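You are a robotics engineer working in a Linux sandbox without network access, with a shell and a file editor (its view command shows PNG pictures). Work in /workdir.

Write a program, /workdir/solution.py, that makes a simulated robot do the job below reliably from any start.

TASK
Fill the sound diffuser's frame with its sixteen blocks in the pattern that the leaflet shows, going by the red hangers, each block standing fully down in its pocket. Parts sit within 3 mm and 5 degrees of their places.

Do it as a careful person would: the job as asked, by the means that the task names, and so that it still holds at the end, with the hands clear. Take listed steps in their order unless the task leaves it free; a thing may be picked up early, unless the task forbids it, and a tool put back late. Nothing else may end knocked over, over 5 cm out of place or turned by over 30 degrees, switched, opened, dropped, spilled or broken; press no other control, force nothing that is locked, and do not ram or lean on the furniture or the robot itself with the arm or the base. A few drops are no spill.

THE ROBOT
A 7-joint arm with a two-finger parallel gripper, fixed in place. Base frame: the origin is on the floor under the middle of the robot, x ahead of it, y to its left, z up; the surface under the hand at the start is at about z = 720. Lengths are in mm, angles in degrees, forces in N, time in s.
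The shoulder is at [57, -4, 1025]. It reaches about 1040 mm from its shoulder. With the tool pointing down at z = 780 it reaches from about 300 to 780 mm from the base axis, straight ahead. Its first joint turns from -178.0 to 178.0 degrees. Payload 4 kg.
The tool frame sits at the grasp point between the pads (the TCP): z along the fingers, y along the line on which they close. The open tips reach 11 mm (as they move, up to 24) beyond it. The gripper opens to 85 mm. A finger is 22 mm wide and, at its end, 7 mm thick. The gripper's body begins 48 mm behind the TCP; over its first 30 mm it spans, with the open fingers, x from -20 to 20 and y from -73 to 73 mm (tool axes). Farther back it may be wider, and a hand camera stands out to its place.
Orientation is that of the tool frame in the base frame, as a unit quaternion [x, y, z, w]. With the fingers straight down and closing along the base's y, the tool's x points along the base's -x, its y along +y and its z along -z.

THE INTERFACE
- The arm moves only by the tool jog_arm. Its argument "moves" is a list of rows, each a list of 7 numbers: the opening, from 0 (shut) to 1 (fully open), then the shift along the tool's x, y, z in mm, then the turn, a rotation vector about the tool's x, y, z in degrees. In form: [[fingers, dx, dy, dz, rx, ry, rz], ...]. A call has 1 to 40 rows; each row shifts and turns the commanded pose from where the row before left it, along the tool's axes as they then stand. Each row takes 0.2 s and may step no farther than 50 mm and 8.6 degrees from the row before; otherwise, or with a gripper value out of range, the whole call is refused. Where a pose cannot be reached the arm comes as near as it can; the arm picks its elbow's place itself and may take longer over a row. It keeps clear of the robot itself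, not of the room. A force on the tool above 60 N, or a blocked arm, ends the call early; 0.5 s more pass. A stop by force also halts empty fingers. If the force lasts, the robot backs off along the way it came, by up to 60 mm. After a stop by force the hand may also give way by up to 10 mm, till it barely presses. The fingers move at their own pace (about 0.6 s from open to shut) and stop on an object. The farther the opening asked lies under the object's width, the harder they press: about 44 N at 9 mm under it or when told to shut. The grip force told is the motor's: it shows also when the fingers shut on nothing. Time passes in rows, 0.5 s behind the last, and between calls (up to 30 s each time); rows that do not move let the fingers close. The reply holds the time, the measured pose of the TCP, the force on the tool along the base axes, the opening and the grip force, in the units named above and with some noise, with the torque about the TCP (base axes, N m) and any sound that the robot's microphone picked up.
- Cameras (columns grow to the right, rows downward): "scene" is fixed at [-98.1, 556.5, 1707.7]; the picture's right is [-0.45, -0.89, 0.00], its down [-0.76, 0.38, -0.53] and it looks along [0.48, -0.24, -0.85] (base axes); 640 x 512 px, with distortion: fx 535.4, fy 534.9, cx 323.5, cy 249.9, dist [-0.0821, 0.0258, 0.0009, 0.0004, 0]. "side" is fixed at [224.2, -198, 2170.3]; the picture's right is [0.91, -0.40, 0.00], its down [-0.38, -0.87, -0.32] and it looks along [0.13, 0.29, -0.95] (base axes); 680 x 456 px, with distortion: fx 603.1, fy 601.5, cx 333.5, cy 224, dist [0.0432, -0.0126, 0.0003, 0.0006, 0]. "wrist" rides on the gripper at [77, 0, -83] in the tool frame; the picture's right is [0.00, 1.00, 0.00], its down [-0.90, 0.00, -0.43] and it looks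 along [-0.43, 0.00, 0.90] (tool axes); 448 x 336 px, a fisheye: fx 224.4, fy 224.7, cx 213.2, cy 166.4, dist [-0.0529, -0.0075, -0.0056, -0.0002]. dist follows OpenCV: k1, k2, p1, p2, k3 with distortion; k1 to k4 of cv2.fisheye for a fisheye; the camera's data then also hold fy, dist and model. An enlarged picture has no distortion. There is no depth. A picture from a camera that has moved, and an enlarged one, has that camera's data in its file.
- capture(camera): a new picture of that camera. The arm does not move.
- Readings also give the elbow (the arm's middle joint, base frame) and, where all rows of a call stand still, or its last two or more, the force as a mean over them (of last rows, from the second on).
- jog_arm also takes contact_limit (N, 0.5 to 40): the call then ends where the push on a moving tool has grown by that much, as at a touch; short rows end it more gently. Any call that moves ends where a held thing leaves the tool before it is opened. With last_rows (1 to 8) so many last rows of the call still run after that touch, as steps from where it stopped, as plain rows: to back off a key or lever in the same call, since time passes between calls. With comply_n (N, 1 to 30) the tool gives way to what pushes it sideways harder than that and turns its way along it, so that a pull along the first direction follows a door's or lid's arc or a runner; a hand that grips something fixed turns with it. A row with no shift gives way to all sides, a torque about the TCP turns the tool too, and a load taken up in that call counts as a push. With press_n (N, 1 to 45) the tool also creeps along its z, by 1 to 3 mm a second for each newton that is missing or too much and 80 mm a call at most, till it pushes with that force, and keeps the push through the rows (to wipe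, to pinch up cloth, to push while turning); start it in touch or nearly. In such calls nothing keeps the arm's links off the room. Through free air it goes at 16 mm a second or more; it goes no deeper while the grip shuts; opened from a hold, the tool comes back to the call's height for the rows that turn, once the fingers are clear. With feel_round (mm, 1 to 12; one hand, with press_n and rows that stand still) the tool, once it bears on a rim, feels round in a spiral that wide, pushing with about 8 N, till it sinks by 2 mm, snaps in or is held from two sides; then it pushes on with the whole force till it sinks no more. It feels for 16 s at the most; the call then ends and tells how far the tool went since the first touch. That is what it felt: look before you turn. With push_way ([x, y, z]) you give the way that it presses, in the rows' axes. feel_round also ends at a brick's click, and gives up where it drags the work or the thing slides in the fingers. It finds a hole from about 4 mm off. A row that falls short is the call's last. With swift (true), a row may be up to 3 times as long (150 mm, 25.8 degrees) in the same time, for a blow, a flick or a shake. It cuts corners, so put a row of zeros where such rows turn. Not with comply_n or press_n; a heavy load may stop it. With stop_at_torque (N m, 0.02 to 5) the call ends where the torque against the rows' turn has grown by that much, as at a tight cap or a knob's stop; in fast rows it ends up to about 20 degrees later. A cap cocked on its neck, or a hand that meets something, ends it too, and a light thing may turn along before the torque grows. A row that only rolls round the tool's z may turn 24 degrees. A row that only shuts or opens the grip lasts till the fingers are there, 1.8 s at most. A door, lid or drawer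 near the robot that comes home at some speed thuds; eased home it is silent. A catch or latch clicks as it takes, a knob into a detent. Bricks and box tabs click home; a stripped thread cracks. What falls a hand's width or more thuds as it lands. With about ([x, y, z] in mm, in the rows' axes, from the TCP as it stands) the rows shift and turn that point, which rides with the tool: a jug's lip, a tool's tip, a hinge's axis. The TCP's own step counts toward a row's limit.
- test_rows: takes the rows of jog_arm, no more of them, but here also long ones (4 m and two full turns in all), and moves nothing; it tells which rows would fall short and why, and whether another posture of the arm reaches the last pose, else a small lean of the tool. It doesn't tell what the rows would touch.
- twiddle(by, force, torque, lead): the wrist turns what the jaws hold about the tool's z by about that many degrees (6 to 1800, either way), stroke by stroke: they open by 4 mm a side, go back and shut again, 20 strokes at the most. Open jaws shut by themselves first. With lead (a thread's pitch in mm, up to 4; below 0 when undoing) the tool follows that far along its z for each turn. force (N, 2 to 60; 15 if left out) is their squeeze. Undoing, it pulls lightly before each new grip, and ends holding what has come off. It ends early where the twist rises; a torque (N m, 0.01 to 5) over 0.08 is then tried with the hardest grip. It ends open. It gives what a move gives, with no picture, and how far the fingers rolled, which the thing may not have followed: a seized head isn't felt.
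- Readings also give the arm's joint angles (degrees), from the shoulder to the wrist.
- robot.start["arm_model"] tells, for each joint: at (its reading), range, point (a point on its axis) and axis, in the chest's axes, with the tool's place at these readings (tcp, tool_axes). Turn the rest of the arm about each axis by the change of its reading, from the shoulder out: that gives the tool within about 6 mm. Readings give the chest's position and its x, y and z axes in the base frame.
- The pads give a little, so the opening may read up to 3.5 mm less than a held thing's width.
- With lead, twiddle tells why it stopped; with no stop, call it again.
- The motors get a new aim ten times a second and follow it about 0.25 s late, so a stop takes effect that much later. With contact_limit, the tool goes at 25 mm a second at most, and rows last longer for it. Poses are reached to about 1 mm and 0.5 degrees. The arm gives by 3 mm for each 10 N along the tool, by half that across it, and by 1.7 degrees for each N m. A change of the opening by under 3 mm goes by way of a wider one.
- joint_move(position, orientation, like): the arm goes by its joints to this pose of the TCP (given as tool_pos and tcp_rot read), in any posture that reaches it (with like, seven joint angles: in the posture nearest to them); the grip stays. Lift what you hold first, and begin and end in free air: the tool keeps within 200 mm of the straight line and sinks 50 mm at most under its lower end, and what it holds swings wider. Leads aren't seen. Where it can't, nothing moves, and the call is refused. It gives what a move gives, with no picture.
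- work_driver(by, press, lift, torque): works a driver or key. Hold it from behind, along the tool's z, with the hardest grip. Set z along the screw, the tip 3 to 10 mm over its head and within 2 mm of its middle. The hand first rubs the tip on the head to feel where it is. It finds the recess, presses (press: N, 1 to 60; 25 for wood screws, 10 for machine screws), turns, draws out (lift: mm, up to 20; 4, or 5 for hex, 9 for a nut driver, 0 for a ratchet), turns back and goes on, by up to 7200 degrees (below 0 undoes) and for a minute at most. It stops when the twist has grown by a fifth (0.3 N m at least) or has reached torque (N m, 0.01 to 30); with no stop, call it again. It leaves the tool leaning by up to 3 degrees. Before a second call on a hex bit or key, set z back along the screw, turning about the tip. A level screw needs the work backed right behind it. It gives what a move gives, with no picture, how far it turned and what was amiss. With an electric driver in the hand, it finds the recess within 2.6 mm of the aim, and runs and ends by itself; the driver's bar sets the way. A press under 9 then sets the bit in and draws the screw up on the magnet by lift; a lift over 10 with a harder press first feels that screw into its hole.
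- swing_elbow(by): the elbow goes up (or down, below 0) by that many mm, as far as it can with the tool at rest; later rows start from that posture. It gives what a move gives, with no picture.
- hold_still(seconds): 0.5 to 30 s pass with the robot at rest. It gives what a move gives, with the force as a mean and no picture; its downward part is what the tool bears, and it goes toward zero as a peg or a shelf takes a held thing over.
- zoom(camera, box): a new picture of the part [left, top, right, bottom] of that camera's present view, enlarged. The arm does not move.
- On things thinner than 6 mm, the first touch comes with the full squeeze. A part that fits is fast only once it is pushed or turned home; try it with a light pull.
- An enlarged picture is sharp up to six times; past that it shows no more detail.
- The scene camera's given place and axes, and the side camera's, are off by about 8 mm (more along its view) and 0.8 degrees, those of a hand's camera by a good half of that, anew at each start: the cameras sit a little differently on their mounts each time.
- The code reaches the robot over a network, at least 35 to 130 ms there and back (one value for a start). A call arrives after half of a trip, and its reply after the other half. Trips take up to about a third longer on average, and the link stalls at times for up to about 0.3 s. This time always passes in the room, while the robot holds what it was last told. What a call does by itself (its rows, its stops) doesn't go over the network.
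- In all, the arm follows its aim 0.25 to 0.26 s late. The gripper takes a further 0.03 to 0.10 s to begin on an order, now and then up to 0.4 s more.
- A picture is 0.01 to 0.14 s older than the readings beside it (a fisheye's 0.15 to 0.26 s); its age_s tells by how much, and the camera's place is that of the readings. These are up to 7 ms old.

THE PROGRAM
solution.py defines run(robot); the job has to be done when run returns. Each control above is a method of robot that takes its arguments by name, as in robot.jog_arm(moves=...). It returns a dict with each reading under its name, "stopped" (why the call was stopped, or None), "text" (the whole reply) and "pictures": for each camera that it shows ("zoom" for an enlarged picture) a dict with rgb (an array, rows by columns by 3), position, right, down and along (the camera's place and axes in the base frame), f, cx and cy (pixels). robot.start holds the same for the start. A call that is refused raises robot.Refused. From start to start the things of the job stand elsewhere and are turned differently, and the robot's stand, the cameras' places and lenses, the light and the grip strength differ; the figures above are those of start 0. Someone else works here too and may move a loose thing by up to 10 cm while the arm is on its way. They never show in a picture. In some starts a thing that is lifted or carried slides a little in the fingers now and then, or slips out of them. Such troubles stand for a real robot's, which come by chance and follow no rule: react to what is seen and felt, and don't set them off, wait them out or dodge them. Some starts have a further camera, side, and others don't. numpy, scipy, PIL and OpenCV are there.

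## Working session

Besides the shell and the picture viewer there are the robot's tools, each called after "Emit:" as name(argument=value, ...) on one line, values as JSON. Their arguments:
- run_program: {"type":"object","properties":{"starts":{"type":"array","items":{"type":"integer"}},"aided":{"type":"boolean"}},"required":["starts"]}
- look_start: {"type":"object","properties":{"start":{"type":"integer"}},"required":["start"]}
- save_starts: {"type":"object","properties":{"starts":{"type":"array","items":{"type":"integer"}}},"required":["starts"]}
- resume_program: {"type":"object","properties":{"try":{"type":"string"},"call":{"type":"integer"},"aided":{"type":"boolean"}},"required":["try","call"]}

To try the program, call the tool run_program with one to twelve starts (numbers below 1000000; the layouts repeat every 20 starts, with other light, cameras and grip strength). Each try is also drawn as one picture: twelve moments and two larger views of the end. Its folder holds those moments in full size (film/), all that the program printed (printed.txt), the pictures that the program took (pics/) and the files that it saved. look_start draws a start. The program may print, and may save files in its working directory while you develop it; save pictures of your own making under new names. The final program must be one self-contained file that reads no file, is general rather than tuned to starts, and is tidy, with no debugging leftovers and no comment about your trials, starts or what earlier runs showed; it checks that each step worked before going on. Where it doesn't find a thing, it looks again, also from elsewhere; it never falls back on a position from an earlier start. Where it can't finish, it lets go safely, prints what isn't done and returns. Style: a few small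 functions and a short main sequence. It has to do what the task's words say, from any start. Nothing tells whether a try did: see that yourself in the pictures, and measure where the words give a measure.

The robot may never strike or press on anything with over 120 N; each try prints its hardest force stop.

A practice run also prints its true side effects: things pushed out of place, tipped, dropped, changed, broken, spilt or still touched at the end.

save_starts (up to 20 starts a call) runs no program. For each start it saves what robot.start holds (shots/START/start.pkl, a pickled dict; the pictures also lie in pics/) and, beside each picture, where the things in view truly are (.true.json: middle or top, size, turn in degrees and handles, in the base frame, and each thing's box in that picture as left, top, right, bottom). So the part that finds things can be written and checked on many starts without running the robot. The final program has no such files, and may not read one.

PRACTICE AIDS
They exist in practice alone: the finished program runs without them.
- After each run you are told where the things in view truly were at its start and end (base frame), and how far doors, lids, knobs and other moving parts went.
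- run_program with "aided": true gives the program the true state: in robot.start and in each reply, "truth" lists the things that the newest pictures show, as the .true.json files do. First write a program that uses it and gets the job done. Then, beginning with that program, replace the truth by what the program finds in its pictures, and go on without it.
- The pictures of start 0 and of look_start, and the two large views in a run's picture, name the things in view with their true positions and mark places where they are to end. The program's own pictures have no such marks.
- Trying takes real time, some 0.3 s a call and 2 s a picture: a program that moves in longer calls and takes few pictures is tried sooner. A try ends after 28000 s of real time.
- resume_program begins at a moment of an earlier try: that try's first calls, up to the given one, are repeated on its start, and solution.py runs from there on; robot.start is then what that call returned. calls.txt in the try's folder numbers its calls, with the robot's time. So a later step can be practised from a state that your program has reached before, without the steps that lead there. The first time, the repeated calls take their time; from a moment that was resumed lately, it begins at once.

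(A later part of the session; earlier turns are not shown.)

Emit:
run_program(starts=[81,93,82,84,85,86,88,90,94,96,97,98], aided=true)

```text
start 81: the program ran to its end; ended at 920 s after 457 calls; force stops 0; side effects: none; picture: runs/011_start81/film.png
truly, at the start (base frame, mm): diffuser frame middle [418.0, -130.0, 736.0], turned -69.0 degrees; low diffuser block middle [420.0, -453.0, 744.0], turned -16.0 degrees; medium diffuser block middle [452.0, -371.0, 769.0], turned -102.0 degrees; short diffuser block middle [308.0, -510.0, 740.0], turned -82.0 degrees; tall diffuser block middle [621.0, -495.0, 772.0], turned -82.0 degrees; tall diffuser block middle [487.0, -449.0, 781.0], turned -40.0 degrees; short diffuser block middle [470.0, -526.0, 756.0], turned -94.0 degrees; medium diffuser block middle [626.0, -414.0, 760.0], turned -90.0 degrees; low diffuser block middle [412.0, -306.0, 735.0], turned -10.0 degrees; short diffuser block middle [369.0, 220.0, 756.0], turned -24.0 degrees; tall diffuser block middle [618.0, 87.0, 772.0], turned 89.0 degrees; low diffuser block middle [372.0, 98.0, 740.0], turned 90.0 degrees; medium diffuser block middle [429.0, 46.0, 740.0], turned -111.0 degrees; medium diffuser block middle [623.0, 175.0, 760.0], turned 113.0 degrees; low diffuser block middle [513.0, 403.0, 735.0], turned 90.0 degrees; tall diffuser block middle [660.0, 289.0, 772.0], turned 130.0 degrees
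truly, at the end (base frame, mm): diffuser frame middle [418.0, -130.0, 736.0], turned -69.0 degrees; low diffuser block middle [415.0, -156.0, 755.0], turned 21.0 degrees; medium diffuser block middle [432.0, -197.0, 780.0], turned 21.0 degrees; short diffuser block middle [384.0, -72.0, 767.0], turned 21.0 degrees; tall diffuser block middle [373.0, -172.0, 792.0], turned -69.0 degrees; tall diffuser block middle [425.0, -55.0, 792.0], turned 21.0 degrees; short diffuser block middle [390.0, -214.0, 767.0], turned -69.0 degrees; medium diffuser block middle [458.0, -139.0, 780.0], turned 21.0 degrees; low diffuser block middle [467.0, -39.0, 755.0], turned 111.0 degrees; short diffuser block middle [499.0, -123.0, 767.0], turned -69.0 degrees; tall diffuser block middle [516.0, -164.0, 792.0], turned 111.0 degrees; low diffuser block middle [473.0, -181.0, 755.0], turned -159.0 degrees; medium diffuser block middle [341.0, -87.0, 780.0], turned -69.0 degrees; medium diffuser block middle [484.0, -81.0, 780.0], turned -159.0 degrees; low diffuser block middle [357.0, -130.0, 755.0], turned 111.0 degrees; tall diffuser block middle [400.0, -113.0, 792.0], turned 111.0 degrees
457 Done: all sixteen blocks stand in their pockets as the leaflet shows.
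real 1208 cpu 113 robot 919.4

start 93: the program ran to its end; ended at 887 s after 447 calls; force stops 0; side effects: none; picture: runs/011_start93/film.png
truly, at the start (base frame, mm): diffuser frame middle [497.0, -6.0, 736.0], turned 90.0 degrees; low diffuser block middle [450.0, -298.0, 744.0], turned 78.0 degrees; medium diffuser block middle [540.0, -178.0, 760.0], turned 81.0 degrees; short diffuser block middle [328.0, -311.0, 747.0], turned -158.0 degrees; tall diffuser block middle [596.0, -426.0, 781.0], turned -91.0 degrees; tall diffuser block middle [596.0, -350.0, 781.0], turned -88.0 degrees; short diffuser block middle [528.0, -381.0, 756.0], turned 110.0 degrees; medium diffuser block middle [610.0, -195.0, 760.0], turned -112.0 degrees; low diffuser block middle [351.0, -233.0, 735.0], turned -101.0 degrees; short diffuser block middle [390.0, 327.0, 752.0], turned 108.0 degrees; tall diffuser block middle [679.0, 298.0, 748.0], turned -69.0 degrees; low diffuser block middle [492.0, 144.0, 735.0], turned -162.0 degrees; medium diffuser block middle [497.0, 247.0, 769.0], turned -142.0 degrees; medium diffuser block middle [556.0, 336.0, 769.0], turned -101.0 degrees; low diffuser block middle [365.0, 399.0, 735.0], turned 12.0 degrees; tall diffuser block middle [545.0, 511.0, 772.0], turned 52.0 degrees
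truly, at the end (base frame, mm): diffuser frame middle [497.0, -6.0, 736.0], turned 90.0 degrees; low diffuser block middle [464.0, 62.0, 755.0], turned 90.0 degrees; medium diffuser block middle [508.0, 62.0, 780.0], turned 90.0 degrees; short diffuser block middle [554.0, 61.0, 767.0], turned -90.0 degrees; tall diffuser block middle [508.0, -29.0, 792.0], turned -90.0 degrees; tall diffuser block middle [553.0, 16.0, 792.0], turned 0.0 degrees; short diffuser block middle [463.0, -28.0, 767.0], turned 90.0 degrees; medium diffuser block middle [464.0, 17.0, 780.0], turned -91.0 degrees; low diffuser block middle [553.0, -29.0, 755.0], turned 0.0 degrees; short diffuser block middle [508.0, -73.0, 767.0], turned -1.0 degrees; tall diffuser block middle [419.0, 62.0, 792.0], turned 179.0 degrees; low diffuser block middle [508.0, 17.0, 755.0], turned 89.0 degrees; medium diffuser block middle [553.0, -74.0, 780.0], turned 180.0 degrees; medium diffuser block middle [418.0, -27.0, 780.0], turned 180.0 degrees; low diffuser block middle [417.0, -72.0, 755.0], turned -90.0 degrees; tall diffuser block middle [463.0, -73.0, 792.0], turned 0.0 degrees
447 Done: all sixteen blocks stand in their pockets as the leaflet shows.
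real 1093 cpu 76 robot 886.5

start 82: the program ran to its end; ended at 1056 s after 533 calls; force stops 0; side effects: none; picture: runs/011_start82/film.png
truly, at the start (base frame, mm): diffuser frame middle [417.0, 368.0, 736.0], turned 139.0 degrees; low diffuser block middle [571.0, 93.0, 744.0], turned -90.0 degrees; medium diffuser block middle [574.0, 211.0, 769.0], turned 50.0 degrees; short diffuser block middle [740.0, 3.0, 747.0], turned 105.0 degrees; tall diffuser block middle [774.0, 129.0, 781.0], turned -153.0 degrees; tall diffuser block middle [767.0, 284.0, 740.0], turned 50.0 degrees; short diffuser block middle [680.0, 139.0, 756.0], turned 93.0 degrees; medium diffuser block middle [585.0, 330.0, 740.0], turned -53.0 degrees; low diffuser block middle [490.0, 140.0, 740.0], turned 54.0 degrees; short diffuser block middle [133.0, 539.0, 756.0], turned 79.0 degrees; tall diffuser block middle [298.0, 654.0, 781.0], turned 46.0 degrees; low diffuser block middle [241.0, 522.0, 741.0], turned 153.0 degrees; medium diffuser block middle [328.0, 541.0, 760.0], turned 163.0 degrees; medium diffuser block middle [285.0, 734.0, 760.0], turned 135.0 degrees; low diffuser block middle [106.0, 688.0, 744.0], turned 136.0 degrees; tall diffuser block middle [217.0, 805.0, 772.0], turned -87.0 degrees
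truly, at the end (base frame, mm): diffuser frame middle [417.0, 368.0, 736.0], turned 139.0 degrees; low diffuser block middle [344.0, 386.0, 755.0], turned -41.0 degrees; medium diffuser block middle [505.0, 367.0, 780.0], turned 49.0 degrees; short diffuser block middle [413.0, 328.0, 767.0], turned 139.0 degrees; tall diffuser block middle [442.0, 362.0, 792.0], turned -131.0 degrees; tall diffuser block middle [447.0, 299.0, 792.0], turned 139.0 degrees; short diffuser block middle [476.0, 332.0, 767.0], turned 139.0 degrees; medium diffuser block middle [379.0, 357.0, 780.0], turned -41.0 degrees; low diffuser block middle [471.0, 396.0, 755.0], turned -131.0 degrees; short diffuser block middle [403.0, 455.0, 767.0], turned 50.0 degrees; tall diffuser block middle [437.0, 425.0, 792.0], turned 49.0 degrees; low diffuser block middle [408.0, 391.0, 755.0], turned 139.0 degrees; medium diffuser block middle [373.0, 421.0, 780.0], turned 140.0 degrees; medium diffuser block middle [383.0, 293.0, 780.0], turned -130.0 degrees; low diffuser block middle [417.0, 264.0, 755.0], turned 139.0 degrees; tall diffuser block middle [315.0, 352.0, 792.0], turned -41.0 degrees
533 Done: all sixteen blocks stand in their pockets as the leaflet shows.
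real 1294 cpu 99 robot 1055.8

start 84: the program ran to its end; ended at 1116 s after 569 calls; force stops 0; side effects: none; picture: runs/011_start84/film.png
truly, at the start (base frame, mm): diffuser frame middle [406.0, -187.0, 736.0], turned 171.0 degrees; low diffuser block middle [278.0, -525.0, 735.0], turned -16.0 degrees; medium diffuser block middle [477.0, -457.0, 769.0], turned 62.0 degrees; short diffuser block middle [308.0, -595.0, 747.0], turned -136.0 degrees; tall diffuser block middle [573.0, -671.0, 772.0], turned -75.0 degrees; tall diffuser block middle [564.0, -502.0, 781.0], turned -171.0 degrees; short diffuser block middle [470.0, -527.0, 756.0], turned -65.0 degrees; medium diffuser block middle [455.0, -349.0, 740.0], turned 50.0 degrees; low diffuser block middle [394.0, -484.0, 744.0], turned 174.0 degrees; short diffuser block middle [370.0, 176.0, 756.0], turned -175.0 degrees; tall diffuser block middle [632.0, 8.0, 740.0], turned 39.0 degrees; low diffuser block middle [428.0, -1.0, 735.0], turned -38.0 degrees; medium diffuser block middle [470.0, 94.0, 769.0], turned -88.0 degrees; medium diffuser block middle [638.0, 186.0, 740.0], turned 52.0 degrees; low diffuser block middle [394.0, 246.0, 744.0], turned -91.0 degrees; tall diffuser block middle [682.0, 301.0, 772.0], turned -85.0 degrees
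truly, at the end (base frame, mm): diffuser frame middle [406.0, -187.0, 736.0], turned 171.0 degrees; low diffuser block middle [437.0, -135.0, 755.0], turned 82.0 degrees; medium diffuser block middle [417.0, -268.0, 780.0], turned 81.0 degrees; short diffuser block middle [372.0, -261.0, 767.0], turned -99.0 degrees; tall diffuser block middle [328.0, -254.0, 792.0], turned 171.0 degrees; tall diffuser block middle [393.0, -128.0, 792.0], turned -99.0 degrees; short diffuser block middle [348.0, -121.0, 767.0], turned -9.0 degrees; medium diffuser block middle [380.0, -217.0, 780.0], turned -99.0 degrees; low diffuser block middle [386.0, -173.0, 755.0], turned 171.0 degrees; short diffuser block middle [475.0, -186.0, 767.0], turned 171.0 degrees; tall diffuser block middle [430.0, -179.0, 792.0], turned 171.0 degrees; low diffuser block middle [462.0, -275.0, 755.0], turned 171.0 degrees; medium diffuser block middle [482.0, -142.0, 780.0], turned -99.0 degrees; medium diffuser block middle [341.0, -166.0, 780.0], turned 171.0 degrees; low diffuser block middle [335.0, -210.0, 755.0], turned -99.0 degrees; tall diffuser block middle [468.0, -230.0, 792.0], turned -98.0 degrees
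283 Looking again, because a block has slipped out of the fingers.
569 Done: all sixteen blocks stand in their pockets as the leaflet shows.
real 1367 cpu 94 robot 1116.0

start 85: the program ran to its end; ended at 922 s after 464 calls; force stops 0; side effects: none; picture: runs/011_start85/film.png
truly, at the start (base frame, mm): diffuser frame middle [520.0, -85.0, 736.0], turned -76.0 degrees; low diffuser block middle [470.0, -454.0, 744.0], turned -106.0 degrees; medium diffuser block middle [570.0, -324.0, 769.0], turned -90.0 degrees; short diffuser block middle [575.0, -611.0, 747.0], turned -27.0 degrees; tall diffuser block middle [766.0, -513.0, 772.0], turned 177.0 degrees; tall diffuser block middle [646.0, -426.0, 781.0], turned 167.0 degrees; short diffuser block middle [570.0, -476.0, 756.0], turned -94.0 degrees; medium diffuser block middle [764.0, -367.0, 760.0], turned -74.0 degrees; low diffuser block middle [501.0, -284.0, 742.0], turned 62.0 degrees; short diffuser block middle [421.0, 227.0, 747.0], turned -122.0 degrees; tall diffuser block middle [714.0, 239.0, 772.0], turned -72.0 degrees; low diffuser block middle [497.0, 151.0, 741.0], turned -23.0 degrees; medium diffuser block middle [560.0, 228.0, 769.0], turned 95.0 degrees; medium diffuser block middle [628.0, 279.0, 769.0], turned 77.0 degrees; low diffuser block middle [424.0, 404.0, 735.0], turned 157.0 degrees; tall diffuser block middle [619.0, 443.0, 772.0], turned 63.0 degrees
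truly, at the end (base frame, mm): diffuser frame middle [520.0, -85.0, 736.0], turned -76.0 degrees; low diffuser block middle [460.0, -76.0, 755.0], turned -76.0 degrees; medium diffuser block middle [526.0, -152.0, 780.0], turned -76.0 degrees; short diffuser block middle [482.0, -164.0, 767.0], turned -165.0 degrees; tall diffuser block middle [471.0, -121.0, 792.0], turned -76.0 degrees; tall diffuser block middle [503.0, -65.0, 792.0], turned -76.0 degrees; short diffuser block middle [492.0, -23.0, 767.0], turned -75.0 degrees; medium diffuser block middle [449.0, -33.0, 780.0], turned -166.0 degrees; low diffuser block middle [569.0, -141.0, 755.0], turned 104.0 degrees; short diffuser block middle [601.0, -87.0, 767.0], turned -166.0 degrees; tall diffuser block middle [613.0, -130.0, 792.0], turned -75.0 degrees; low diffuser block middle [579.0, 0.0, 755.0], turned 15.0 degrees; medium diffuser block middle [590.0, -43.0, 780.0], turned 104.0 degrees; medium diffuser block middle [558.0, -98.0, 780.0], turned 105.0 degrees; low diffuser block middle [514.0, -109.0, 755.0], turned 104.0 degrees; tall diffuser block middle [536.0, -11.0, 792.0], turned 14.0 degrees
464 Done: all sixteen blocks stand in their pockets as the leaflet shows.
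real 1143 cpu 77 robot 922.1

start 86: the program ran to its end; ended at 992 s after 501 calls; force stops 0; side effects: none; picture: runs/011_start86/film.png
truly, at the start (base frame, mm): diffuser frame middle [441.0, -132.0, 736.0], turned -154.0 degrees; low diffuser block middle [417.0, -494.0, 744.0], turned -176.0 degrees; medium diffuser block middle [514.0, -459.0, 769.0], turned -82.0 degrees; short diffuser block middle [340.0, -444.0, 747.0], turned -6.0 degrees; tall diffuser block middle [666.0, -547.0, 772.0], turned 41.0 degrees; tall diffuser block middle [595.0, -481.0, 781.0], turned 83.0 degrees; short diffuser block middle [580.0, -569.0, 756.0], turned -53.0 degrees; medium diffuser block middle [582.0, -345.0, 740.0], turned 39.0 degrees; low diffuser block middle [424.0, -342.0, 735.0], turned 85.0 degrees; short diffuser block middle [444.0, 170.0, 756.0], turned -92.0 degrees; tall diffuser block middle [612.0, 69.0, 781.0], turned -135.0 degrees; low diffuser block middle [415.0, 79.0, 744.0], turned 129.0 degrees; medium diffuser block middle [520.0, 94.0, 769.0], turned -88.0 degrees; medium diffuser block middle [714.0, 209.0, 760.0], turned -6.0 degrees; low diffuser block middle [444.0, 246.0, 744.0], turned -91.0 degrees; tall diffuser block middle [524.0, 345.0, 772.0], turned -92.0 degrees
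truly, at the end (base frame, mm): diffuser frame middle [441.0, -132.0, 736.0], turned -154.0 degrees; low diffuser block middle [416.0, -131.0, 755.0], turned 117.0 degrees; medium diffuser block middle [476.0, -51.0, 780.0], turned 26.0 degrees; short diffuser block middle [477.0, -152.0, 767.0], turned 26.0 degrees; tall diffuser block middle [396.0, -91.0, 792.0], turned -154.0 degrees; tall diffuser block middle [416.0, -233.0, 792.0], turned 116.0 degrees; short diffuser block middle [356.0, -111.0, 767.0], turned -153.0 degrees; medium diffuser block middle [376.0, -152.0, 780.0], turned -64.0 degrees; low diffuser block middle [436.0, -71.0, 755.0], turned 117.0 degrees; short diffuser block middle [456.0, -213.0, 767.0], turned -154.0 degrees; tall diffuser block middle [516.0, -132.0, 792.0], turned -154.0 degrees; low diffuser block middle [537.0, -173.0, 755.0], turned 27.0 degrees; medium diffuser block middle [496.0, -192.0, 780.0], turned -154.0 degrees; medium diffuser block middle [436.0, -172.0, 780.0], turned -64.0 degrees; low diffuser block middle [396.0, -192.0, 755.0], turned 116.0 degrees; tall diffuser block middle [456.0, -112.0, 792.0], turned -154.0 degrees
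7 Looking again, because the arm fell short.
375 Looking again, because a block has slipped out of the fingers.
501 Done: all sixteen blocks stand in their pockets as the leaflet shows.
real 1237 cpu 84 robot 991.5

start 88: the program ran to its end; ended at 872 s after 447 calls; force stops 0; side effects: none; picture: runs/011_start88/film.png
truly, at the start (base frame, mm): diffuser frame middle [459.0, -163.0, 736.0], turned 107.0 degrees; low diffuser block middle [451.0, -453.0, 744.0], turned -98.0 degrees; medium diffuser block middle [514.0, -409.0, 769.0], turned 33.0 degrees; short diffuser block middle [422.0, -563.0, 756.0], turned 21.0 degrees; tall diffuser block middle [612.0, -556.0, 781.0], turned 4.0 degrees; tall diffuser block middle [724.0, -430.0, 772.0], turned -23.0 degrees; short diffuser block middle [511.0, -501.0, 756.0], turned 7.0 degrees; medium diffuser block middle [576.0, -343.0, 760.0], turned -99.0 degrees; low diffuser block middle [442.0, -342.0, 735.0], turned 131.0 degrees; short diffuser block middle [461.0, 122.0, 756.0], turned -4.0 degrees; tall diffuser block middle [661.0, 61.0, 772.0], turned -151.0 degrees; low diffuser block middle [453.0, 22.0, 735.0], turned 178.0 degrees; medium diffuser block middle [504.0, 16.0, 740.0], turned 58.0 degrees; medium diffuser block middle [591.0, 154.0, 769.0], turned -25.0 degrees; low diffuser block middle [364.0, 176.0, 735.0], turned 22.0 degrees; tall diffuser block middle [592.0, 276.0, 781.0], turned 13.0 degrees
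truly, at the end (base frame, mm): diffuser frame middle [459.0, -163.0, 736.0], turned 107.0 degrees; low diffuser block middle [407.0, -108.0, 755.0], turned -73.0 degrees; medium diffuser block middle [450.0, -95.0, 780.0], turned 107.0 degrees; short diffuser block middle [433.0, -194.0, 767.0], turned 107.0 degrees; tall diffuser block middle [446.0, -238.0, 792.0], turned 17.0 degrees; tall diffuser block middle [364.0, -121.0, 792.0], turned 17.0 degrees; short diffuser block middle [377.0, -165.0, 767.0], turned 107.0 degrees; medium diffuser block middle [420.0, -151.0, 780.0], turned -73.0 degrees; low diffuser block middle [404.0, -250.0, 755.0], turned 107.0 degrees; short diffuser block middle [493.0, -81.0, 767.0], turned 17.0 degrees; tall diffuser block middle [476.0, -181.0, 792.0], turned -163.0 degrees; low diffuser block middle [463.0, -138.0, 755.0], turned -163.0 degrees; medium diffuser block middle [390.0, -208.0, 780.0], turned -163.0 degrees; medium diffuser block middle [533.0, -211.0, 780.0], turned 17.0 degrees; low diffuser block middle [519.0, -168.0, 755.0], turned 17.0 degrees; tall diffuser block middle [506.0, -124.0, 792.0], turned 17.0 degrees
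447 Done: all sixteen blocks stand in their pockets as the leaflet shows.
real 1087 cpu 64 robot 872.2

start 90: the program ran to its end; ended at 1020 s after 510 calls; force stops 0; side effects: none; picture: runs/011_start90/film.png
truly, at the start (base frame, mm): diffuser frame middle [448.0, -102.0, 736.0], turned 21.0 degrees; low diffuser block middle [434.0, -496.0, 744.0], turned -94.0 degrees; medium diffuser block middle [503.0, -454.0, 769.0], turned 0.0 degrees; short diffuser block middle [411.0, -558.0, 756.0], turned 48.0 degrees; tall diffuser block middle [537.0, -585.0, 781.0], turned -68.0 degrees; tall diffuser block middle [586.0, -493.0, 781.0], turned -87.0 degrees; short diffuser block middle [520.0, -513.0, 756.0], turned 109.0 degrees; medium diffuser block middle [622.0, -345.0, 760.0], turned -8.0 degrees; low diffuser block middle [438.0, -289.0, 735.0], turned 159.0 degrees; short diffuser block middle [486.0, 126.0, 756.0], turned 71.0 degrees; tall diffuser block middle [667.0, 71.0, 772.0], turned 34.0 degrees; low diffuser block middle [414.0, 110.0, 744.0], turned 74.0 degrees; medium diffuser block middle [551.0, 72.0, 769.0], turned -90.0 degrees; medium diffuser block middle [709.0, 166.0, 760.0], turned -51.0 degrees; low diffuser block middle [475.0, 366.0, 735.0], turned -131.0 degrees; tall diffuser block middle [774.0, 245.0, 772.0], turned 175.0 degrees
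truly, at the end (base frame, mm): diffuser frame middle [448.0, -102.0, 736.0], turned 21.0 degrees; low diffuser block middle [356.0, -53.0, 755.0], turned 21.0 degrees; medium diffuser block middle [405.0, -178.0, 780.0], turned -69.0 degrees; short diffuser block middle [415.0, -79.0, 767.0], turned 111.0 degrees; tall diffuser block middle [431.0, -121.0, 792.0], turned 111.0 degrees; tall diffuser block middle [490.0, -146.0, 792.0], turned -159.0 degrees; short diffuser block middle [389.0, -137.0, 767.0], turned -159.0 degrees; medium diffuser block middle [457.0, -62.0, 780.0], turned 21.0 degrees; low diffuser block middle [473.0, -105.0, 755.0], turned -159.0 degrees; short diffuser block middle [531.0, -130.0, 767.0], turned 111.0 degrees; tall diffuser block middle [483.0, -4.0, 792.0], turned 21.0 degrees; low diffuser block middle [498.0, -46.0, 755.0], turned 111.0 degrees; medium diffuser block middle [515.0, -88.0, 780.0], turned -69.0 degrees; medium diffuser block middle [399.0, -37.0, 780.0], turned -69.0 degrees; low diffuser block middle [447.0, -162.0, 755.0], turned -159.0 degrees; tall diffuser block middle [373.0, -95.0, 792.0], turned -69.0 degrees
203 Looking again, because the block cannot be set down as planned.
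510 Done: all sixteen blocks stand in their pockets as the leaflet shows.
real 1299 cpu 108 robot 1020.1

start 94: the program ran to its end; ended at 1099 s after 549 calls; force stops 0; side effects: none; picture: runs/011_start94/film.png
truly, at the start (base frame, mm): diffuser frame middle [478.0, 288.0, 736.0], turned 141.0 degrees; low diffuser block middle [652.0, 42.0, 744.0], turned -128.0 degrees; medium diffuser block middle [679.0, 117.0, 769.0], turned -147.0 degrees; short diffuser block middle [602.0, -25.0, 747.0], turned -23.0 degrees; tall diffuser block middle [910.0, 26.0, 740.0], turned 56.0 degrees; tall diffuser block middle [849.0, 214.0, 740.0], turned 57.0 degrees; short diffuser block middle [787.0, 29.0, 756.0], turned -162.0 degrees; medium diffuser block middle [703.0, 255.0, 760.0], turned 150.0 degrees; low diffuser block middle [582.0, 84.0, 744.0], turned 0.0 degrees; short diffuser block middle [212.0, 477.0, 756.0], turned -53.0 degrees; tall diffuser block middle [393.0, 561.0, 781.0], turned 12.0 degrees; low diffuser block middle [155.0, 402.0, 735.0], turned -125.0 degrees; medium diffuser block middle [378.0, 452.0, 740.0], turned -123.0 degrees; medium diffuser block middle [288.0, 573.0, 769.0], turned 100.0 degrees; low diffuser block middle [75.0, 513.0, 735.0], turned 57.0 degrees; tall diffuser block middle [202.0, 702.0, 772.0], turned 36.0 degrees
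truly, at the end (base frame, mm): diffuser frame middle [478.0, 289.0, 736.0], turned 141.0 degrees; low diffuser block middle [480.0, 185.0, 755.0], turned -129.0 degrees; medium diffuser block middle [439.0, 277.0, 780.0], turned -129.0 degrees; short diffuser block middle [538.0, 255.0, 767.0], turned 51.0 degrees; tall diffuser block middle [376.0, 271.0, 792.0], turned -129.0 degrees; tall diffuser block middle [509.0, 220.0, 792.0], turned 141.0 degrees; short diffuser block middle [410.0, 242.0, 767.0], turned -129.0 degrees; medium diffuser block middle [566.0, 290.0, 780.0], turned 141.0 degrees; low diffuser block middle [404.0, 305.0, 755.0], turned 51.0 degrees; short diffuser block middle [461.0, 375.0, 767.0], turned -39.0 degrees; tall diffuser block middle [496.0, 347.0, 792.0], turned -39.0 degrees; low diffuser block middle [530.0, 318.0, 755.0], turned -129.0 degrees; medium diffuser block middle [445.0, 214.0, 780.0], turned -39.0 degrees; medium diffuser block middle [433.0, 340.0, 780.0], turned 141.0 degrees; low diffuser block middle [467.0, 312.0, 755.0], turned 51.0 degrees; tall diffuser block middle [502.0, 284.0, 792.0], turned 51.0 degrees
207 Looking again, because a block has slipped out of the fingers.
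549 Done: all sixteen blocks stand in their pockets as the leaflet shows.
real 1331 cpu 107 robot 1098.9

start 96: the program ran to its end; ended at 1094 s after 557 calls; force stops 0; side effects: none; picture: runs/011_start96/film.png
truly, at the start (base frame, mm): diffuser frame middle [412.0, 25.0, 736.0], turned -77.0 degrees; low diffuser block middle [434.0, -384.0, 744.0], turned -98.0 degrees; medium diffuser block middle [466.0, -278.0, 769.0], turned -85.0 degrees; short diffuser block middle [543.0, -553.0, 747.0], turned -8.0 degrees; tall diffuser block middle [765.0, -422.0, 772.0], turned -162.0 degrees; tall diffuser block middle [587.0, -345.0, 781.0], turned -84.0 degrees; short diffuser block middle [462.0, -501.0, 747.0], turned 150.0 degrees; medium diffuser block middle [656.0, -342.0, 760.0], turned 174.0 degrees; low diffuser block middle [401.0, -237.0, 741.0], turned 134.0 degrees; short diffuser block middle [367.0, 353.0, 747.0], turned 74.0 degrees; tall diffuser block middle [596.0, 244.0, 781.0], turned -87.0 degrees; low diffuser block middle [429.0, 188.0, 740.0], turned -28.0 degrees; medium diffuser block middle [514.0, 294.0, 769.0], turned -149.0 degrees; medium diffuser block middle [616.0, 349.0, 769.0], turned -125.0 degrees; low diffuser block middle [448.0, 438.0, 741.0], turned 97.0 degrees; tall diffuser block middle [627.0, 491.0, 772.0], turned -77.0 degrees
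truly, at the end (base frame, mm): diffuser frame middle [412.0, 25.0, 736.0], turned -77.0 degrees; low diffuser block middle [406.0, 0.0, 755.0], turned -77.0 degrees; medium diffuser block middle [483.0, 65.0, 780.0], turned -76.0 degrees; short diffuser block middle [372.0, -53.0, 767.0], turned -77.0 degrees; tall diffuser block middle [362.0, -10.0, 792.0], turned 103.0 degrees; tall diffuser block middle [429.0, 99.0, 792.0], turned -77.0 degrees; short diffuser block middle [385.0, 88.0, 767.0], turned -167.0 degrees; medium diffuser block middle [341.0, 78.0, 780.0], turned -167.0 degrees; low diffuser block middle [472.0, 109.0, 755.0], turned -167.0 degrees; short diffuser block middle [493.0, 21.0, 767.0], turned 13.0 degrees; tall diffuser block middle [504.0, -23.0, 792.0], turned -76.0 degrees; low diffuser block middle [460.0, -33.0, 755.0], turned 103.0 degrees; medium diffuser block middle [450.0, 10.0, 780.0], turned -167.0 degrees; medium diffuser block middle [416.0, -43.0, 780.0], turned -167.0 degrees; low diffuser block middle [352.0, 34.0, 755.0], turned 13.0 degrees; tall diffuser block middle [395.0, 45.0, 792.0], turned -77.0 degrees
175 Looking again, because a block has slipped out of the fingers.
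366 Looking again, because a block has slipped out of the fingers.
557 Done: all sixteen blocks stand in their pockets as the leaflet shows.
real 1372 cpu 109 robot 1093.7

start 97: the program ran to its end; ended at 861 s after 443 calls; force stops 0; side effects: none; picture: runs/011_start97/film.png
truly, at the start (base frame, mm): diffuser frame middle [405.0, 25.0, 736.0], turned -6.0 degrees; low diffuser block middle [320.0, -284.0, 735.0], turned 155.0 degrees; medium diffuser block middle [505.0, -171.0, 760.0], turned 68.0 degrees; short diffuser block middle [282.0, -396.0, 747.0], turned 142.0 degrees; tall diffuser block middle [551.0, -444.0, 781.0], turned -80.0 degrees; tall diffuser block middle [640.0, -396.0, 740.0], turned 54.0 degrees; short diffuser block middle [470.0, -426.0, 756.0], turned -94.0 degrees; medium diffuser block middle [622.0, -212.0, 740.0], turned -41.0 degrees; low diffuser block middle [403.0, -207.0, 735.0], turned 116.0 degrees; short diffuser block middle [441.0, 314.0, 756.0], turned 125.0 degrees; tall diffuser block middle [606.0, 123.0, 740.0], turned 15.0 degrees; low diffuser block middle [315.0, 304.0, 735.0], turned 104.0 degrees; medium diffuser block middle [470.0, 244.0, 769.0], turned -88.0 degrees; medium diffuser block middle [550.0, 335.0, 769.0], turned 118.0 degrees; low diffuser block middle [392.0, 423.0, 744.0], turned -128.0 degrees; tall diffuser block middle [666.0, 386.0, 772.0], turned 59.0 degrees
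truly, at the end (base frame, mm): diffuser frame middle [405.0, 25.0, 736.0], turned -6.0 degrees; low diffuser block middle [476.0, 52.0, 755.0], turned 174.0 degrees; medium diffuser block middle [430.0, 56.0, 780.0], turned 84.0 degrees; short diffuser block middle [466.0, -37.0, 767.0], turned 174.0 degrees; tall diffuser block middle [480.0, 97.0, 792.0], turned -6.0 degrees; tall diffuser block middle [381.0, 17.0, 792.0], turned -6.0 degrees; short diffuser block middle [336.0, 21.0, 767.0], turned -96.0 degrees; medium diffuser block middle [332.0, -24.0, 780.0], turned 174.0 degrees; low diffuser block middle [377.0, -29.0, 755.0], turned 84.0 degrees; short diffuser block middle [435.0, 102.0, 767.0], turned -6.0 degrees; tall diffuser block middle [422.0, -33.0, 792.0], turned -6.0 degrees; low diffuser block middle [426.0, 12.0, 755.0], turned 84.0 degrees; medium diffuser block middle [471.0, 7.0, 780.0], turned -96.0 degrees; medium diffuser block middle [391.0, 106.0, 780.0], turned 84.0 degrees; low diffuser block middle [345.0, 111.0, 755.0], turned -96.0 degrees; tall diffuser block middle [341.0, 66.0, 792.0], turned -6.0 degrees
443 Done: all sixteen blocks stand in their pockets as the leaflet shows.
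real 1074 cpu 64 robot 860.8

start 98: the program ran to its end; ended at 1019 s after 487 calls; force stops 0; side effects: none; picture: runs/011_start98/film.png
truly, at the start (base frame, mm): diffuser frame middle [506.0, 35.0, 736.0], turned 29.0 degrees; low diffuser block middle [473.0, -310.0, 744.0], turned -125.0 degrees; medium diffuser block middle [485.0, -155.0, 760.0], turned -16.0 degrees; short diffuser block middle [363.0, -378.0, 740.0], turned -12.0 degrees; tall diffuser block middle [593.0, -487.0, 740.0], turned -38.0 degrees; tall diffuser block middle [621.0, -342.0, 781.0], turned 83.0 degrees; short diffuser block middle [549.0, -392.0, 756.0], turned -107.0 degrees; medium diffuser block middle [762.0, -201.0, 760.0], turned -39.0 degrees; low diffuser block middle [407.0, -181.0, 740.0], turned -151.0 degrees; short diffuser block middle [512.0, 391.0, 756.0], turned 180.0 degrees; tall diffuser block middle [679.0, 236.0, 772.0], turned 111.0 degrees; low diffuser block middle [384.0, 220.0, 735.0], turned -23.0 degrees; medium diffuser block middle [536.0, 295.0, 769.0], turned -168.0 degrees; medium diffuser block middle [604.0, 321.0, 769.0], turned -136.0 degrees; low diffuser block middle [444.0, 446.0, 744.0], turned -91.0 degrees; tall diffuser block middle [608.0, 510.0, 772.0], turned -45.0 degrees
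truly, at the end (base frame, mm): diffuser frame middle [506.0, 35.0, 736.0], turned 29.0 degrees; low diffuser block middle [514.0, -25.0, 755.0], turned -60.0 degrees; medium diffuser block middle [571.0, 59.0, 780.0], turned 30.0 degrees; short diffuser block middle [453.0, -7.0, 767.0], turned -61.0 degrees; tall diffuser block middle [493.0, 15.0, 792.0], turned 29.0 degrees; tall diffuser block middle [527.0, 137.0, 792.0], turned 120.0 degrees; short diffuser block middle [487.0, 115.0, 767.0], turned -60.0 degrees; medium diffuser block middle [476.0, -47.0, 780.0], turned -151.0 degrees; low diffuser block middle [532.0, 37.0, 755.0], turned -150.0 degrees; short diffuser block middle [593.0, 19.0, 767.0], turned -150.0 degrees; tall diffuser block middle [554.0, -2.0, 792.0], turned 119.0 degrees; low diffuser block middle [548.0, 98.0, 755.0], turned -61.0 degrees; medium diffuser block middle [510.0, 76.0, 780.0], turned -150.0 degrees; medium diffuser block middle [448.0, 93.0, 780.0], turned -150.0 degrees; low diffuser block middle [409.0, 71.0, 755.0], turned -150.0 degrees; tall diffuser block middle [431.0, 32.0, 792.0], turned -60.0 degrees
46 Looking again, because the fingers did not close on the block's sides.
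487 Done: all sixteen blocks stand in their pockets as the leaflet shows.
real 1273 cpu 98 robot 1018.7
```

```bash
cd /workdir; python chk.py 011; cat lg.sh; echo; ./lg.sh 011_start86 0 20 200; echo; ./lg.sh 011_start90 185 215 200; echo; ./lg.sh 011_start98 38 75 200
```

```text
011_start81 15 listed, worst 1.3 mm, unlisted cells ['o'] OK frame moved [0. 0.] 0.0
011_start82 15 listed, worst 1.2 mm, unlisted cells ['o'] OK frame moved [0. 0.] 0.0
011_start84 15 listed, worst 1.6 mm, unlisted cells ['o'] OK frame moved [0. 0.] 0.0
011_start85 15 listed, worst 1.6 mm, unlisted cells ['o'] OK frame moved [0. 0.] 0.0
011_start86 15 listed, worst 1.5 mm, unlisted cells ['o'] OK frame moved [0. 0.] 0.0
011_start88 15 listed, worst 1.1 mm, unlisted cells ['o'] OK frame moved [0. 0.] 0.0
011_start90 15 listed, worst 1.1 mm, unlisted cells ['o'] OK frame moved [0. 0.] 0.0
011_start93 15 listed, worst 2.1 mm, unlisted cells ['o'] OK frame moved [0. 0.] 0.0
011_start94 15 listed, worst 1.3 mm, unlisted cells ['o'] OK frame moved [0. 1.] 0.0
011_start96 15 listed, worst 1.4 mm, unlisted cells ['o'] OK frame moved [0. 0.] 0.0
011_start97 15 listed, worst 1.4 mm, unlisted cells ['o'] OK frame moved [0. 0.] 0.0
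011_start98 15 listed, worst 1.8 mm, unlisted cells ['o'] OK frame moved [0. 0.] 0.0
#!/bin/bash
# usage: lg.sh run from to
grep -vE "^ *[0-9]+ +[0-9.]+ (teal|orange|brown|cream) \[" runs/$1*/log.txt | awk -v a=${2:-0} -v b=${3:-9999} '$1>=a && $1<=b' | sed 's/stopped in row \([0-9]*\): the force on the tool changed by as much as was asked;[^[]*/TOUCH /' | cut -c1-${4:-170}

   6   13.4 REFUSED joint_move it found no way there; nothing moved
   7   15.0 PRINT Looking again, because the arm fell short.

 185  375.0 grip 40.1 tilt [0.] 58.0 [ 0.7 -0.   0.1] [-0.1, -1.0, -0.4] [-47.7, 56.6, -4.5, 59.4, 4.2, 64.3, 43.1]
 188  381.7 held [ 0.3 -0.5 -0.4] [-0.9  0.1  0. ] 0.98
 191  386.0 set down [ 660. -220.  760.] tilt [1.] 0.4 TOUCH [0.0, 0.7, 1.1] [-20.6, 58.1, 0.2, 57.5, -1.0, 64.7, 0.9]
 196  400.1 take orange [ 519. -513.  756.] [0.2 0.5 0. ] [ 0. -0. -0.] 0.95
 198  406.1 grip 40.1 tilt [75.] 58.0 [ 0.6 -0.  -0.1] [0.2, 0.6, -0.4] [-93.5, 91.9, -52.2, 53.0, -22.7, 61.3, 117.1]
 201  412.7 held [ 0.6 -0.3  0.9] [-0.2 -0.9  0.1] 0.97
 203  415.6 set down [ 500. -320.  748.] tilt [76.] 7.3 TOUCH [0.0, 1.1, 0.4] [-87.1, 90.9, -50.5, 59.5, -13.5, 77.6, 122.3]
 203  415.6 PRINT Looking again, because the block cannot be set down as planned.
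 205  422.4 held [-5.4  0.   2. ] [-0.1 -3.4  0.1] 0.96
 207  424.1 held [ 0.1 -0.1 -0.1] [ 0.1  0.1 -0.2] 1.0
 209  425.6 held [-0. -0.  0.] [-0.  0. -0.] 1.0
 211  427.2 held [-0. -0. -0.] [-0.  0.  0.] 1.0

  40  108.4 take cream [384. 219. 735.] [ 0.1 -0.6  0. ] [ 0.  -0.   0.1] 0.94
  45  118.2 grip 0.2 tilt [0.] 58.0 [ 0.4  0.  -0.3] [-0.2, -0.1, -0.1] [24.0, 39.9, -13.9, 116.7, 20.6, 25.7, 14.4]
  46  120.1 PRINT Looking again, because the fingers did not close on the block's sides.
  67  152.2 leaflet [746. 144. 720.] [756. 133. 720.] [0.58 0.78 0.78]
```

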